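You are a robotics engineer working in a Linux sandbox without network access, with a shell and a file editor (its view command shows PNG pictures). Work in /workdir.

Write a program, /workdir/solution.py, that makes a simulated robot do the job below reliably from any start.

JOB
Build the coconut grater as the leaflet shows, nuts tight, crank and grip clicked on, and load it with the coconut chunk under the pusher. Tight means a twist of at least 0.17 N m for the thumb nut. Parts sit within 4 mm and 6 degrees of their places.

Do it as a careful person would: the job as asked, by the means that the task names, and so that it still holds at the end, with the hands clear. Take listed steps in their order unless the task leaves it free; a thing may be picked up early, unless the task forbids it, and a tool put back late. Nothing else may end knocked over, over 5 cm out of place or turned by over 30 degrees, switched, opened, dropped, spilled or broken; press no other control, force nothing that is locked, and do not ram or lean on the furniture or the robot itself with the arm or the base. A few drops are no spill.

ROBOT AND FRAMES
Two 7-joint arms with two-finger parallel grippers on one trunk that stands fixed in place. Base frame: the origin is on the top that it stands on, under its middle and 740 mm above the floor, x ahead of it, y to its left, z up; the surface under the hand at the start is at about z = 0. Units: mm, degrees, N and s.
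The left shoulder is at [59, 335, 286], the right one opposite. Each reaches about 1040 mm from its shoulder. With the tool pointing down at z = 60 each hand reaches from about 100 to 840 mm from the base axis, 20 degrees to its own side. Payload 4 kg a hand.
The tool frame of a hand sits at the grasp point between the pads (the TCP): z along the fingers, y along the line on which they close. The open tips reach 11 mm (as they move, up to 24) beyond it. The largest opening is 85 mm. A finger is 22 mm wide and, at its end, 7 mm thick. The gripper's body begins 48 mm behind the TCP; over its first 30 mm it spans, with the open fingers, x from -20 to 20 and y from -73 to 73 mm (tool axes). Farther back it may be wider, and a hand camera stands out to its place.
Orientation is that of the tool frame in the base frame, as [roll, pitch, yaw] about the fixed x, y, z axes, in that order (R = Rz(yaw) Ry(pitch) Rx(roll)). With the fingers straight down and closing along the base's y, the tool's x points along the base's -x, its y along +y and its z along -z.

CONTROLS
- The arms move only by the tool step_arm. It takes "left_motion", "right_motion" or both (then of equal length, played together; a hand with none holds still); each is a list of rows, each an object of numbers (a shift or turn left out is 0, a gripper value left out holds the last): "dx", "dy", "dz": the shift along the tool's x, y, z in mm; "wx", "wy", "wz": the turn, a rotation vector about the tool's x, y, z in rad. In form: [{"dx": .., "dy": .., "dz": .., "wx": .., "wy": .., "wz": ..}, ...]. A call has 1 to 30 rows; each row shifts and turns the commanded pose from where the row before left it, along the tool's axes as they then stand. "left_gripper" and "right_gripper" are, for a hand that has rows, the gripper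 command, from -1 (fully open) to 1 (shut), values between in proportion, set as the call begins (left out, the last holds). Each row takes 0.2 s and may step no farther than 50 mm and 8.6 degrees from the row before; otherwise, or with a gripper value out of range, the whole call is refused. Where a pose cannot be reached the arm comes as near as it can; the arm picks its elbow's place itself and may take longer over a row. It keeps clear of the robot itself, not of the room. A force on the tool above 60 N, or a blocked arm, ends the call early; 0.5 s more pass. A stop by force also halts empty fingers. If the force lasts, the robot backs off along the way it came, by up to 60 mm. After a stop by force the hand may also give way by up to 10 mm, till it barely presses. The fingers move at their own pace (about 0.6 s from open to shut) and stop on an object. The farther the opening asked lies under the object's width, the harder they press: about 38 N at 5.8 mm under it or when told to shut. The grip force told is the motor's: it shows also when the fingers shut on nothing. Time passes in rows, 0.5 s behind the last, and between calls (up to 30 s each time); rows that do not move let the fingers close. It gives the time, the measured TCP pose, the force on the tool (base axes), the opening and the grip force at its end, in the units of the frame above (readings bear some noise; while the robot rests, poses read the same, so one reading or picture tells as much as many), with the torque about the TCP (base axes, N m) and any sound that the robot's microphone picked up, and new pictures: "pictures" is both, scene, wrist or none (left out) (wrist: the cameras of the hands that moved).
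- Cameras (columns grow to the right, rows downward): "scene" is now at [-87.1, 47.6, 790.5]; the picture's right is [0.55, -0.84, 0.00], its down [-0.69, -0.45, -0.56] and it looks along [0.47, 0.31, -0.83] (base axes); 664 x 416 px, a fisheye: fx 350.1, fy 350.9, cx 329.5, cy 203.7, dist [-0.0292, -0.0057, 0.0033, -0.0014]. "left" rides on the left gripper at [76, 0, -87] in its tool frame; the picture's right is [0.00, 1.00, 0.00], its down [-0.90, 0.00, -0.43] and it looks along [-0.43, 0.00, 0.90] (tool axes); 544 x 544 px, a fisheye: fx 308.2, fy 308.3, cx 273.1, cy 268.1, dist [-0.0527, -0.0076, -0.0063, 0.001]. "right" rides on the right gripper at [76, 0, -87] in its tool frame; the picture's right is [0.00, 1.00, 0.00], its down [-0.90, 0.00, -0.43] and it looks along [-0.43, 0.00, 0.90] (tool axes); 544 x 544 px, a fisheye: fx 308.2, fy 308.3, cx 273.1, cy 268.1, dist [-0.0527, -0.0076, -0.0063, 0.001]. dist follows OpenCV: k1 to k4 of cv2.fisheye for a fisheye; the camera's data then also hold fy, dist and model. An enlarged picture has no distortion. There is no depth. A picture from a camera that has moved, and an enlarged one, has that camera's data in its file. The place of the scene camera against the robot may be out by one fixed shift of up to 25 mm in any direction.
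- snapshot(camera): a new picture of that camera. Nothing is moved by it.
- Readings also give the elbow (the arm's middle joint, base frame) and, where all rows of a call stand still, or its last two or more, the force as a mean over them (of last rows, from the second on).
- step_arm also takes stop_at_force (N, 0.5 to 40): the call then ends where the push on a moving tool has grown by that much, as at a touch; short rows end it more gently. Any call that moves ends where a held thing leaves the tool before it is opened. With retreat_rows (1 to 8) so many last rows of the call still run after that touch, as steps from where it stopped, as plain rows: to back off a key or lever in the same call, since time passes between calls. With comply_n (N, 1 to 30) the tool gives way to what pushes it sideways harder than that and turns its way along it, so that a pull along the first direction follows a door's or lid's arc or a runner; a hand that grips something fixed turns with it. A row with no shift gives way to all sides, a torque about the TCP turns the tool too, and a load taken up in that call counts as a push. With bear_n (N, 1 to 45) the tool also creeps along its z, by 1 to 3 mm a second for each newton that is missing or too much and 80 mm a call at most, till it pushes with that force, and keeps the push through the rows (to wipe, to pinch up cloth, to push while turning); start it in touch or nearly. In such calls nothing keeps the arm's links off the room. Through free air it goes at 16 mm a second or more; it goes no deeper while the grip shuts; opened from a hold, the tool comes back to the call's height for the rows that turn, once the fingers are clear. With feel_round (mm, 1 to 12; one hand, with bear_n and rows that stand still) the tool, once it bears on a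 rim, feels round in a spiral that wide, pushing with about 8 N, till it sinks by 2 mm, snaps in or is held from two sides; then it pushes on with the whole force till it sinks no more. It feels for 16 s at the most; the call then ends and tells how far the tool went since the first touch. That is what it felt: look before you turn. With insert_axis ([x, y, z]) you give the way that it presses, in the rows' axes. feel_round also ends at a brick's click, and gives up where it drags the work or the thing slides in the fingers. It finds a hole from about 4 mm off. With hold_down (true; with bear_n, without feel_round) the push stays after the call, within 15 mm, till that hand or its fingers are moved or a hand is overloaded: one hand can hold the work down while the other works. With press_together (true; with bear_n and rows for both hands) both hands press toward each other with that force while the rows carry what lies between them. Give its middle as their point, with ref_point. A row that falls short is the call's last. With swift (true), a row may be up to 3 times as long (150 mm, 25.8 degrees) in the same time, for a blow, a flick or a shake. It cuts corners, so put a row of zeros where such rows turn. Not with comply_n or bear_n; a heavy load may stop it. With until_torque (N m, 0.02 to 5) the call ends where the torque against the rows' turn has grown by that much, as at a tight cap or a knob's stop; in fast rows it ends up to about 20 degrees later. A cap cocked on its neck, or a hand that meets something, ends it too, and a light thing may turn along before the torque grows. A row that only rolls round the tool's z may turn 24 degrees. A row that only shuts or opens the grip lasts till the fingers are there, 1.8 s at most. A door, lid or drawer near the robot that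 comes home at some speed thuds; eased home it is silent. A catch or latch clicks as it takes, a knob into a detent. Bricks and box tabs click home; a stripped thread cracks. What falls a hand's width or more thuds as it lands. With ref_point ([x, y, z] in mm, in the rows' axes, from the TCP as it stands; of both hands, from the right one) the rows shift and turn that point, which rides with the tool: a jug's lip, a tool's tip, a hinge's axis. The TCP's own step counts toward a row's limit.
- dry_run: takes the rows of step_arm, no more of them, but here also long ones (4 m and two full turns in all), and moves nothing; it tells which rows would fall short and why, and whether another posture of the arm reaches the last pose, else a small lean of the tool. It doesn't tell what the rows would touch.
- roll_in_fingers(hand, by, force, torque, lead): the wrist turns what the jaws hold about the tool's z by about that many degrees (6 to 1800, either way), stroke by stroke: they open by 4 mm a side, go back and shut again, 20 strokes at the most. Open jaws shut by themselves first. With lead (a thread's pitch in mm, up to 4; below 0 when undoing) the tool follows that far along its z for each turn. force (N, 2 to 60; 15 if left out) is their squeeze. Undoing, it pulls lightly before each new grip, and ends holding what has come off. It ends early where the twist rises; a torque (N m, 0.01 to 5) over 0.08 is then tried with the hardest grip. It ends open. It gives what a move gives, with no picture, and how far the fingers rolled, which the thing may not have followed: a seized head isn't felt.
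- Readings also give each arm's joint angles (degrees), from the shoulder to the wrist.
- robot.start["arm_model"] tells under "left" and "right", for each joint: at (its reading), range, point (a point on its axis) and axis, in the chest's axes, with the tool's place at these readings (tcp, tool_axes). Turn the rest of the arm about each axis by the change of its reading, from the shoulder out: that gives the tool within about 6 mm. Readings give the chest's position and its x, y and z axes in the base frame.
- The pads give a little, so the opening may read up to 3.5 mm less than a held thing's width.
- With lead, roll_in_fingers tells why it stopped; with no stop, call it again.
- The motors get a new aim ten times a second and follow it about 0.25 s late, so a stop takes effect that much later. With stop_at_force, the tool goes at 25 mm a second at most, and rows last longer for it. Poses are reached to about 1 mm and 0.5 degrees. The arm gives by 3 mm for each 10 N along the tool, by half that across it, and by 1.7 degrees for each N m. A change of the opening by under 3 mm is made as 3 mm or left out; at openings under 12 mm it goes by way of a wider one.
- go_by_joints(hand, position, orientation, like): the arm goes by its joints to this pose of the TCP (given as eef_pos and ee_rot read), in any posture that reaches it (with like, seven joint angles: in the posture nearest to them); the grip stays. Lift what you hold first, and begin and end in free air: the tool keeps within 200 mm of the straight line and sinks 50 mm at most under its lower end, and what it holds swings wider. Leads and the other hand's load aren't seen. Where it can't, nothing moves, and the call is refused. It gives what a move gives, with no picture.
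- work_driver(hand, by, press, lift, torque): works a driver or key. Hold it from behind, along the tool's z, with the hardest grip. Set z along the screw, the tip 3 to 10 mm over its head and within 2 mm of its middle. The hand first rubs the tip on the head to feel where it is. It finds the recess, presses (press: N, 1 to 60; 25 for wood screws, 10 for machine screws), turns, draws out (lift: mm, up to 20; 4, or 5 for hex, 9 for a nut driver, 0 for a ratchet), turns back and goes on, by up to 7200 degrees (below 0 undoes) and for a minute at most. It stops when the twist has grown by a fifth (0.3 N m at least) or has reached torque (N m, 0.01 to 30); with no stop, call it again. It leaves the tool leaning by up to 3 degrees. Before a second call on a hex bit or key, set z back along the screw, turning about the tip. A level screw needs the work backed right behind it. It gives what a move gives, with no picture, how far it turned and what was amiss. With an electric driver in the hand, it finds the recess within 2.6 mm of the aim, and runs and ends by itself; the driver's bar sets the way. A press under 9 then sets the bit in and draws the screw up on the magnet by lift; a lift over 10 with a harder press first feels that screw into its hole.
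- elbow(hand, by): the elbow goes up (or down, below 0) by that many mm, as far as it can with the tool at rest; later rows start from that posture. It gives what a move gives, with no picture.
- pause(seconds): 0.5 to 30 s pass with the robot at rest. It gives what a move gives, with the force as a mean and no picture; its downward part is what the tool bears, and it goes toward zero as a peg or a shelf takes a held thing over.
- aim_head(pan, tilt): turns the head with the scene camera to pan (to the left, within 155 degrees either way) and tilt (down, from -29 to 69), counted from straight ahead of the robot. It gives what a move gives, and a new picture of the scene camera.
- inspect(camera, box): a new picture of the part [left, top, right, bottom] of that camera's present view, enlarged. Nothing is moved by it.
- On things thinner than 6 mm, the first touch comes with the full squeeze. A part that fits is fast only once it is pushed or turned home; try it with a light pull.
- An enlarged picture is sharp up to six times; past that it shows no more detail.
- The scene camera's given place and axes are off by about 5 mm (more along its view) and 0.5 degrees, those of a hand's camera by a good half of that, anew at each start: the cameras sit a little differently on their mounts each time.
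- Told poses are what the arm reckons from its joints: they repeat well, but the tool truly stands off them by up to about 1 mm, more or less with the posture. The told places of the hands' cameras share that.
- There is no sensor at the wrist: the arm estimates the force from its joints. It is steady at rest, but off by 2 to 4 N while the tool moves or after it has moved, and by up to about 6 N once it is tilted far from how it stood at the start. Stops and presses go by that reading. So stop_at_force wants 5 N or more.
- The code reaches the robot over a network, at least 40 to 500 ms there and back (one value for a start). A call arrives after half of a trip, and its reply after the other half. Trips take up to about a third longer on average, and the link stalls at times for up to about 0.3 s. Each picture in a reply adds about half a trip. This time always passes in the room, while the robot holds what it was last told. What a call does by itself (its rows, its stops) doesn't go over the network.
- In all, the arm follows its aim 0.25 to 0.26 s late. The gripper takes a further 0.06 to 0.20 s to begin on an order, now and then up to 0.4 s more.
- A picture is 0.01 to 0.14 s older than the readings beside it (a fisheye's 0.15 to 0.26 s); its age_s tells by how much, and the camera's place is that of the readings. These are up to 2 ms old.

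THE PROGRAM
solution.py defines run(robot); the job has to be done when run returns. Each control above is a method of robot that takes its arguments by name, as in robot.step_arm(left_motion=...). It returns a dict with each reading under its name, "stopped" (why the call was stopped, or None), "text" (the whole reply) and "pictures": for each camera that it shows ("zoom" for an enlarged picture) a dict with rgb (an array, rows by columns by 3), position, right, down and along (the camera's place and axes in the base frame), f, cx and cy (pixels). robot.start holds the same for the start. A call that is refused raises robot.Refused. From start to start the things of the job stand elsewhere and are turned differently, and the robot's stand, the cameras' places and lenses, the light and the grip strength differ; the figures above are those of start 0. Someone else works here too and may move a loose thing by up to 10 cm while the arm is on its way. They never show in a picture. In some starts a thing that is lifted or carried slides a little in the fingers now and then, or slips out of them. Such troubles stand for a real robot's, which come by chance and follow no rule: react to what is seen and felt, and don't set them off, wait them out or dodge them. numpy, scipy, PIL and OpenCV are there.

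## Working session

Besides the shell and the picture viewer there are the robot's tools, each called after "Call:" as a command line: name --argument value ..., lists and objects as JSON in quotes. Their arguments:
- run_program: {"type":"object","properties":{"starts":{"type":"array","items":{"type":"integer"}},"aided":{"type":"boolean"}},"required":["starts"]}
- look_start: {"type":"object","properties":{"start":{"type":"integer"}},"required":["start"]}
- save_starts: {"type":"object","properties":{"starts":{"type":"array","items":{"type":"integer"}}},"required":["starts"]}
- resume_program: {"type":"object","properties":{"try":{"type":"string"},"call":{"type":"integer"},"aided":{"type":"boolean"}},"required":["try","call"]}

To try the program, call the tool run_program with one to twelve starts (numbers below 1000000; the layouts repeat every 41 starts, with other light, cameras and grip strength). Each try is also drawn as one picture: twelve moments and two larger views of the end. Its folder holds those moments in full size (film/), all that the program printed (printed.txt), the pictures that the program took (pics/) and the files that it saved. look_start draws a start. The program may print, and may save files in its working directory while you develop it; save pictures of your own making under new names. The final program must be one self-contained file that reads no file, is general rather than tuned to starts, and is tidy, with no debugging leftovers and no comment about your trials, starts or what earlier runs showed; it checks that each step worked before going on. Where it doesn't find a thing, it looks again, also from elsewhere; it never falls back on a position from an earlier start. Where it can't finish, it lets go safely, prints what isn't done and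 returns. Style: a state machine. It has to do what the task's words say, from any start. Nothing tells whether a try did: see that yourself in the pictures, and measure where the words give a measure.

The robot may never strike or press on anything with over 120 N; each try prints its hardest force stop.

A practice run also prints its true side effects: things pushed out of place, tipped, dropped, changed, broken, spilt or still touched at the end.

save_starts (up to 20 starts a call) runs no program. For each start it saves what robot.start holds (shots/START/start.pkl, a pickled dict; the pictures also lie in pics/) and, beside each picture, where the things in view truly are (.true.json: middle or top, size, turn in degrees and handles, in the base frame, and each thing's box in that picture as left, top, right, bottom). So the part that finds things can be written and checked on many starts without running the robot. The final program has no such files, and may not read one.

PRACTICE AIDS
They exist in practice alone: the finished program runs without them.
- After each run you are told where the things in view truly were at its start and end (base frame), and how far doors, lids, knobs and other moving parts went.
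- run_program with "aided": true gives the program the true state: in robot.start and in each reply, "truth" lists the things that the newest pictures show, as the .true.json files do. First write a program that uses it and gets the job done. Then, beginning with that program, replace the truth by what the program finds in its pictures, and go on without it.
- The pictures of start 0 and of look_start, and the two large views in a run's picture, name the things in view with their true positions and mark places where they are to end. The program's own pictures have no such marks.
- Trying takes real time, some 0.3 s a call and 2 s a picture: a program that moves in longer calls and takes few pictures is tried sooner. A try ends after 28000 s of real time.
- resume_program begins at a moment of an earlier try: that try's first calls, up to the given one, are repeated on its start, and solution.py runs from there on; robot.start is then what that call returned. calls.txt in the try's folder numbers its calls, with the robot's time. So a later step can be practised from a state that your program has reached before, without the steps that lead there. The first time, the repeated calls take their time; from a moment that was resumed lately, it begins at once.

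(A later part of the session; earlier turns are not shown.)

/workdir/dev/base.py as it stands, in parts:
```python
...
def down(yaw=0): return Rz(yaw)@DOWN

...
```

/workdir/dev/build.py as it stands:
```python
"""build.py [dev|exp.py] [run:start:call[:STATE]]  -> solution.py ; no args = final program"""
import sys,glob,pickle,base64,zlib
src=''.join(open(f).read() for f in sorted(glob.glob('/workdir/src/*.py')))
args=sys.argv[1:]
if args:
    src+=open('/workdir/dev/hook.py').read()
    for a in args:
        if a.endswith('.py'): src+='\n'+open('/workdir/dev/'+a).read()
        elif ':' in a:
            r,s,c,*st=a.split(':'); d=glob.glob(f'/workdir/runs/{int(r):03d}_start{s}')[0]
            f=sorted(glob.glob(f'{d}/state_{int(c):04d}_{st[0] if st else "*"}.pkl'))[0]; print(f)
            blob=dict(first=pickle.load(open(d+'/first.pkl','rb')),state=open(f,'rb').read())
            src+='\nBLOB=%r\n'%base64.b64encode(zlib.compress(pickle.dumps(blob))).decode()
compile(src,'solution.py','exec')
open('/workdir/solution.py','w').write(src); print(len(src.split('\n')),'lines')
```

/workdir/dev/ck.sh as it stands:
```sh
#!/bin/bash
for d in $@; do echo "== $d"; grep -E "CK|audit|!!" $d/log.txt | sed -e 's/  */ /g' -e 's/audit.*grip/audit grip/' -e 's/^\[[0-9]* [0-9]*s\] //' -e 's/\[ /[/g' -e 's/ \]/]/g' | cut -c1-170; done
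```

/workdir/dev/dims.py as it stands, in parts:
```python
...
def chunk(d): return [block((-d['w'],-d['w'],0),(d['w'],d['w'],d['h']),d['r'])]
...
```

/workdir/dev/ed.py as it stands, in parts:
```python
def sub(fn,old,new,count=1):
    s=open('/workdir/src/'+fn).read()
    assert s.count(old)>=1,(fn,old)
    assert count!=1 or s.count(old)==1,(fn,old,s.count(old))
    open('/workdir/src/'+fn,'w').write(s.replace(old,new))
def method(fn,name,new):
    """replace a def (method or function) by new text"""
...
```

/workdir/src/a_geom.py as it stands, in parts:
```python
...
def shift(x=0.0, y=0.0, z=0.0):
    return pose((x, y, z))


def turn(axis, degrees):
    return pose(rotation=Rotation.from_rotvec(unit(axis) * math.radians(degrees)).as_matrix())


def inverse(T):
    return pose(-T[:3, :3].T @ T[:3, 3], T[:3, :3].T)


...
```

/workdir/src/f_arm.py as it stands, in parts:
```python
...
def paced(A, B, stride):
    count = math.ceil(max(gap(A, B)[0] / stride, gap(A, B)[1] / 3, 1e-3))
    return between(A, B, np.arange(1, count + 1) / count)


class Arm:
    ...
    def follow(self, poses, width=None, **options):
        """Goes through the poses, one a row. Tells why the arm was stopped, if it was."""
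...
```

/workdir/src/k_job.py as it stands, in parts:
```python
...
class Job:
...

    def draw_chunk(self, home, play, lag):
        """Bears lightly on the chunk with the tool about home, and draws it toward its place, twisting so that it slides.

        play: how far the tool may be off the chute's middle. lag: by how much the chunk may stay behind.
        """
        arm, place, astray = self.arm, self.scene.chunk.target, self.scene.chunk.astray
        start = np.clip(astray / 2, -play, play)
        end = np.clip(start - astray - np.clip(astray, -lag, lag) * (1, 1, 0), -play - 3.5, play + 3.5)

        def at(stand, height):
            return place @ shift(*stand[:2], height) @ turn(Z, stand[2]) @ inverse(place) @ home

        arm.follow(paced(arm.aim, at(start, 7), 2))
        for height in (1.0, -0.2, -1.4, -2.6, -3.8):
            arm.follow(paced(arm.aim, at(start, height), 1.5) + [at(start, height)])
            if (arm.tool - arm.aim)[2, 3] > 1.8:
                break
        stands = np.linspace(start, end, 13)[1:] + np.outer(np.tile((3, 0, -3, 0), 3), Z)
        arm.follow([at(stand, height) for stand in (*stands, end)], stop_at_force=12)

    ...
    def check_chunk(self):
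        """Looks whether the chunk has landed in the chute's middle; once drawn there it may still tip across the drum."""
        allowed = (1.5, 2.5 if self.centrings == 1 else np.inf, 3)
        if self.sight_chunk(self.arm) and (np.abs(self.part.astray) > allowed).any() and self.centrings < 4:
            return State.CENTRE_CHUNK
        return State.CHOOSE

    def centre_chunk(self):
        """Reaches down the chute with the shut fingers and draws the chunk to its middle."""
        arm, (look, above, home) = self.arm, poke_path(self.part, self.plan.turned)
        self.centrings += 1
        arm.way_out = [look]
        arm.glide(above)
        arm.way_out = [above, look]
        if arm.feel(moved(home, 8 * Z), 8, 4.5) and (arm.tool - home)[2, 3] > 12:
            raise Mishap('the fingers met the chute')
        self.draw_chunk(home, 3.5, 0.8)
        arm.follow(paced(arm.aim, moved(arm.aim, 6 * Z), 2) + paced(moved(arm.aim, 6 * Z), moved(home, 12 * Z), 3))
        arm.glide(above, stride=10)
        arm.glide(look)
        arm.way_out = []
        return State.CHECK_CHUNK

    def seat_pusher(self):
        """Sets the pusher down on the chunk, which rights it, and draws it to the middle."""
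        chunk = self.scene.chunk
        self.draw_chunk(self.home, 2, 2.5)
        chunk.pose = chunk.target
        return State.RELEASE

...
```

Call:
resume_program --try "058_start99" --call 644 --aided true

```text
start 99: the program ran to its end; ended at 1696 s after 198 calls; force stops 0; side effects: none; picture: runs/066_start99/film.png
truly, at the start (base frame, mm): green grater base middle [416.0, 209.0, 23.0], turned -93.0 degrees; white catch bowl middle [412.0, 404.0, 21.0], turned -114.0 degrees; square post middle [276.0, 252.0, 51.0], turned -48.0 degrees; lock pin middle [158.0, 86.0, 9.0], turned 180.0 degrees; drum cradle middle [171.0, 290.0, 35.0], turned -161.0 degrees; grater drum middle [477.0, -35.0, 46.0], turned 49.0 degrees; feed hood middle [228.0, 450.0, 39.0], turned -38.0 degrees; coconut chunk middle [434.0, 65.0, 12.0], turned -28.0 degrees; wooden pusher middle [315.0, 30.0, 35.0], turned -159.0 degrees; thumb nut middle [274.0, 200.0, 12.0], turned -143.0 degrees; thumb nut middle [180.0, -10.0, 12.0], turned 64.0 degrees; grater crank middle [371.0, -95.0, 11.0], turned 131.0 degrees; crank grip middle [286.0, 99.0, 11.0], turned -164.0 degrees; brass top nut middle [380.0, -170.0, 11.0], turned -90.0 degrees; rusty cone middle [450.0, -170.0, 26.0], turned -90.0 degrees; coconut grater leaflet middle [666.0, 217.0, 133.0], turned -92.0 degrees
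truly, at the end (base frame, mm): green grater base middle [416.0, 209.0, 23.0], turned -93.0 degrees; white catch bowl middle [418.0, 241.0, 37.0], turned -55.0 degrees; square post middle [414.0, 169.0, 67.0], turned -93.0 degrees; lock pin middle [405.0, 169.0, 32.0], turned -93.0 degrees; drum cradle middle [414.0, 170.0, 136.0], turned -93.0 degrees; grater drum middle [414.0, 156.0, 151.0], turned -6.0 degrees; feed hood middle [414.0, 170.0, 190.0], turned -94.0 degrees; coconut chunk middle [418.0, 171.0, 188.0], turned -94.0 degrees; wooden pusher middle [412.0, 171.0, 234.0], turned 86.0 degrees; thumb nut middle [470.0, 167.0, 171.0], turned -174.0 degrees; thumb nut middle [358.0, 173.0, 171.0], turned 132.0 degrees; grater crank middle [410.0, 108.0, 118.0], turned 174.0 degrees; crank grip middle [408.0, 92.0, 83.0], turned -4.0 degrees
[673] carry: the right arm was stopped on its way (stopped (right hand): the held thing left the tool; the commanded pose is now the measured one)
[841] The grater is built and loaded.
drops 0
```

```bash
cd /workdir; dev/ck.sh runs/066_start99
```

```text
== runs/066_start99
CHECK_CHUNK coconut chunk 
CK see True 0.93 1.00 [-3.6 -5.7 0.5] tilt 10 toolx [-1. -0.] | hood [-0.6 -1.2] y-1 chunk [-3.9 -3.2] y1 t12
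CK aim [-1.9 -2.8 7.] tool [-1.6 -2.7 5.4] F [-0. -0. 0.] 
CK aim [-1.9 -2.8 1.] tool [-1.7 -1.8 2.4] F [0. -0. 5.] 
CK aim [-1.9 -2.8 -0.2] tool [-1.9 -2. 2.4] F [0. -0. 6.] hood [-0.6 -1.2] y-1 chunk [-3.9 -3.2] y0 t10
CK aim [2.7 3.6 -0.2] tool [2.7 4.2 2.1] F [-2. -1. 5.] hood [0.4 -1.1] y-1 chunk [-0. 1.] y1 t3
CHECK_CHUNK coconut chunk 
CK see True 0.93 0.99 [0.3 -4.7 0.5] tilt 9 toolx [-1. 0.] | hood [-0.6 -1.2] y-1 chunk [0.1 -2.] y1 t11
!! carry: the right arm was stopped on its way (stopped (right hand): the held thing left the tool; the commanded pose is now the measured one)
CK down (2, 1.0) tool [-0.2 -1.5 3.6] hood [-0.6 -1.2] y-1 chunk [0.2 -4.] y4 t0 pusher [-1.1 -1.1 44.] t0
CK swept (-4.5, 1.0) tool [0.1 3.5 4.] hood [-0.7 2.8] y-1 chunk [0.1 -3.] y4 t0 pusher [-1.2 -0.1 44.] t0
CK RESULT plain hood [-0.6 -1.2] y-1 chunk [1.2 -3.9] y4 t3 pusher [-0.1 -2.1 44.] t3
CK reset (0, 8) tool [0.4 -0.5 7.4] hood [-0.6 -1.2] y-1 chunk [1.2 -3.9] y4 t4 pusher [-1.2 -0.1 48.] t1
CK down (2, 1.0) tool [0.2 -2. 3.2] hood [-0.6 -1.2] y-1 chunk [0.1 -3.] y4 t2 pusher [-1.1 -1.1 44.] t2
CK swept (-4.5, 1.0) tool [0.3 3.3 3.4] hood [-0.8 3.8] y-1 chunk [1.2 -3.9] y4 t1 pusher [-1.1 -1.1 44.] t1
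CK lifted (-1.5, np.float64(3.8377643277457083)) tool [0.4 0.4 3.4] hood [-0.6 -0.2] y-1 chunk [0.1 -3.] y4 t1 pusher [-1.2 -0.1 44.] t1
CK back (2, np.float64(3.8377643277457083)) tool [0.6 -2. 3.3] hood [-0.6 -1.2] y-1 chunk [0.2 -4.] y4 t1 pusher [-1.1 -1.1 44.] t1
CK down (2, 1.0) tool [0.2 -1.9 3.1] hood [-0.6 -1.2] y-1 chunk [0.2 -4.] y4 t2 pusher [-1.1 -1.1 44.] t2
CK swept (-4.5, 1.0) tool [-0.3 3.5 3.3] hood [-0.7 2.8] y-1 chunk [0.1 -3.] y4 t1 pusher [-1.2 -0.1 44.] t1
CK RESULT ratchet .6 hood [-0.6 -0.2] y-1 chunk [0.1 -3.] y4 t3 pusher [-1.1 -2.1 44.] t3
CK reset (0, 8) tool [0.6 -0.9 7.] hood [-0.6 -0.2] y-1 chunk [0.2 -4.] y4 t6 pusher [-1.1 -1.1 49.] t3
CK down (2, -0.2) tool [0.4 -1.9 2.2] hood [-0.6 -1.2] y-1 chunk [0.1 -3.] y3 t3 pusher [-1.1 -1.1 44.] t3
CK swept (-4.5, -0.2) tool [0.4 2.4 2.4] hood [-0.7 2.8] y-1 chunk [0.1 -3.] y4 t3 pusher [-1.1 -1.1 44.] t3
CK lifted (-1.5, np.float64(3.4377643277457084)) tool [0.6 0.9 2.4] hood [-0.7 1.8] y-1 chunk [0.2 -4.] y4 t3 pusher [-1.1 -2.1 44.] t3
CK back (2, np.float64(3.4377643277457084)) tool [1. -2.2 2.4] hood [-0.6 -1.2] y-1 chunk [0.2 -4.] y3 t3 pusher [-1.1 -2.1 44.] t3
CK down (2, -0.2) tool [0.5 -1.9 2.1] hood [-1.6 -1.2] y-1 chunk [0.2 -4.] y3 t3 pusher [-0.1 -1.1 44.] t3
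CK swept (-4.5, -0.2) tool [0.6 1.9 2.2] hood [-0.7 2.8] y-1 chunk [-0.8 -4.] y4 t3 pusher [-1.1 -1.1 44.] t3
CK RESULT ratchet 1.2 hood [-0.6 -0.2] y-1 chunk [0.1 -3.] y4 t4 pusher [-1.1 -2.1 44.] t4
CK reset (0, 8) tool [0.7 -1.4 6.9] hood [-0.6 -0.2] y-1 chunk [-0.9 -3.] y3 t8 pusher [-1.1 -2.1 48.] t2
CK down (2, -0.2) tool [0.1 -2.3 2.1] hood [-1.6 -1.2] y-2 chunk [-0.9 -2.] y4 t3 pusher [-0.1 -1.1 44.] t3
CK swept (-4.6, -0.2, np.float64(-0.0)) tool [0.2 1.6 2.4] hood [-1.7 1.8] y-1 chunk [-0.9 -2.] y3 t2 pusher [-0.1 -1.1 44.] t2
CK RESULT small dither hood [-1.6 -0.2] y-1 chunk [-0.9 -2.] y3 t3 pusher [-0.1 -2.1 44.] t3
CK reset (0, 8) tool [0.8 -1.5 6.5] hood [-1.6 -0.2] y-1 chunk [-1.2 4.] y1 t9 pusher [-1.1 -2.1 48.] t3
CK down (2, -0.2) tool [0.6 -3. 2.2] hood [-1.6 -1.2] y-2 chunk [-1.2 5.] y0 t3 pusher [-1.1 -2.1 44.] t3
CK swept (-4.5, -0.2) tool [0.6 0.9 2.5] hood [-1.7 1.8] y-1 chunk [-1.2 5.] y0 t3 pusher [-1.1 -1.1 44.] t3
CK lifted (-1.5, np.float64(2.8377643277457083)) tool [0.8 -0.8 2.5] hood [-1.6 -0.2] y-2 chunk [-1.2 5.] y0 t3 pusher [-1.1 -1.1 44.] t3
CK back (2, np.float64(2.8377643277457083)) tool [1. -2.9 2.7] hood [-1.6 -1.2] y-2 chunk [-1.2 4.] y0 t3 pusher [-1.1 -2.1 44.] t3
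CK down (2, -0.2) tool [0.9 -2.7 2.6] hood [-1.6 -1.2] y-2 chunk [-1.2 5.] y0 t3 pusher [-1.1 -2.1 44.] t3
CK swept (-4.5, -0.2) tool [0.4 1.1 2.4] hood [-1.7 1.8] y-1 chunk [-1.2 5.] y-1 t3 pusher [-1.1 -1.1 44.] t3
CK RESULT ratchet .6 hood [-1.6 -0.2] y-1 chunk [-1.2 5.] y-1 t3 pusher [-0.1 -2.1 44.] t3
CK reset (0, 8) tool [0.7 -1.8 6.] hood [-1.6 -1.2] y-1 chunk [-1.2 5.] y0 t5 pusher [-1.1 -1.1 48.] t0
CK down (2, -0.2) tool [0.6 -3.5 2.3] hood [-1.5 -2.2] y-1 chunk [-2.2 3.9] y0 t0 pusher [-2.1 -2.2 44.] t0
CK swept (-4.5, -0.2) tool [0.2 1.4 2.4] hood [-1.7 1.8] y-1 chunk [-2.2 3.9] y0 t1 pusher [-2.1 -1.2 44.] t1
CK RESULT plain hood [-1.6 -0.2] y-1 chunk [-1.1 3.] y0 t1 pusher [-1.1 -2.1 44.] t1
CK reset (0, 8) tool [0.6 -2.1 6.] hood [-1.6 -1.2] y-1 chunk [-2.2 4.9] y1 t6 pusher [-1.1 -1.1 47.] t2
CK swept (-4.5, -0.2) tool [0.3 1.2 2.6] hood [-1.7 1.8] y-1 chunk [-2.2 4.9] y0 t2 pusher [-1.1 -1.1 44.] t2
CK end hood [-1.6 -0.2] y-1 chunk [-1.2 4.] y0 t3 pusher [-1.1 -2.1 44.] t3
!! The grater is built and loaded.
audit grip[1,-2,2] y89 t90 chunk[-2,4,1] y-1 t3 pusher[-2,-2,1] y179 t3
```

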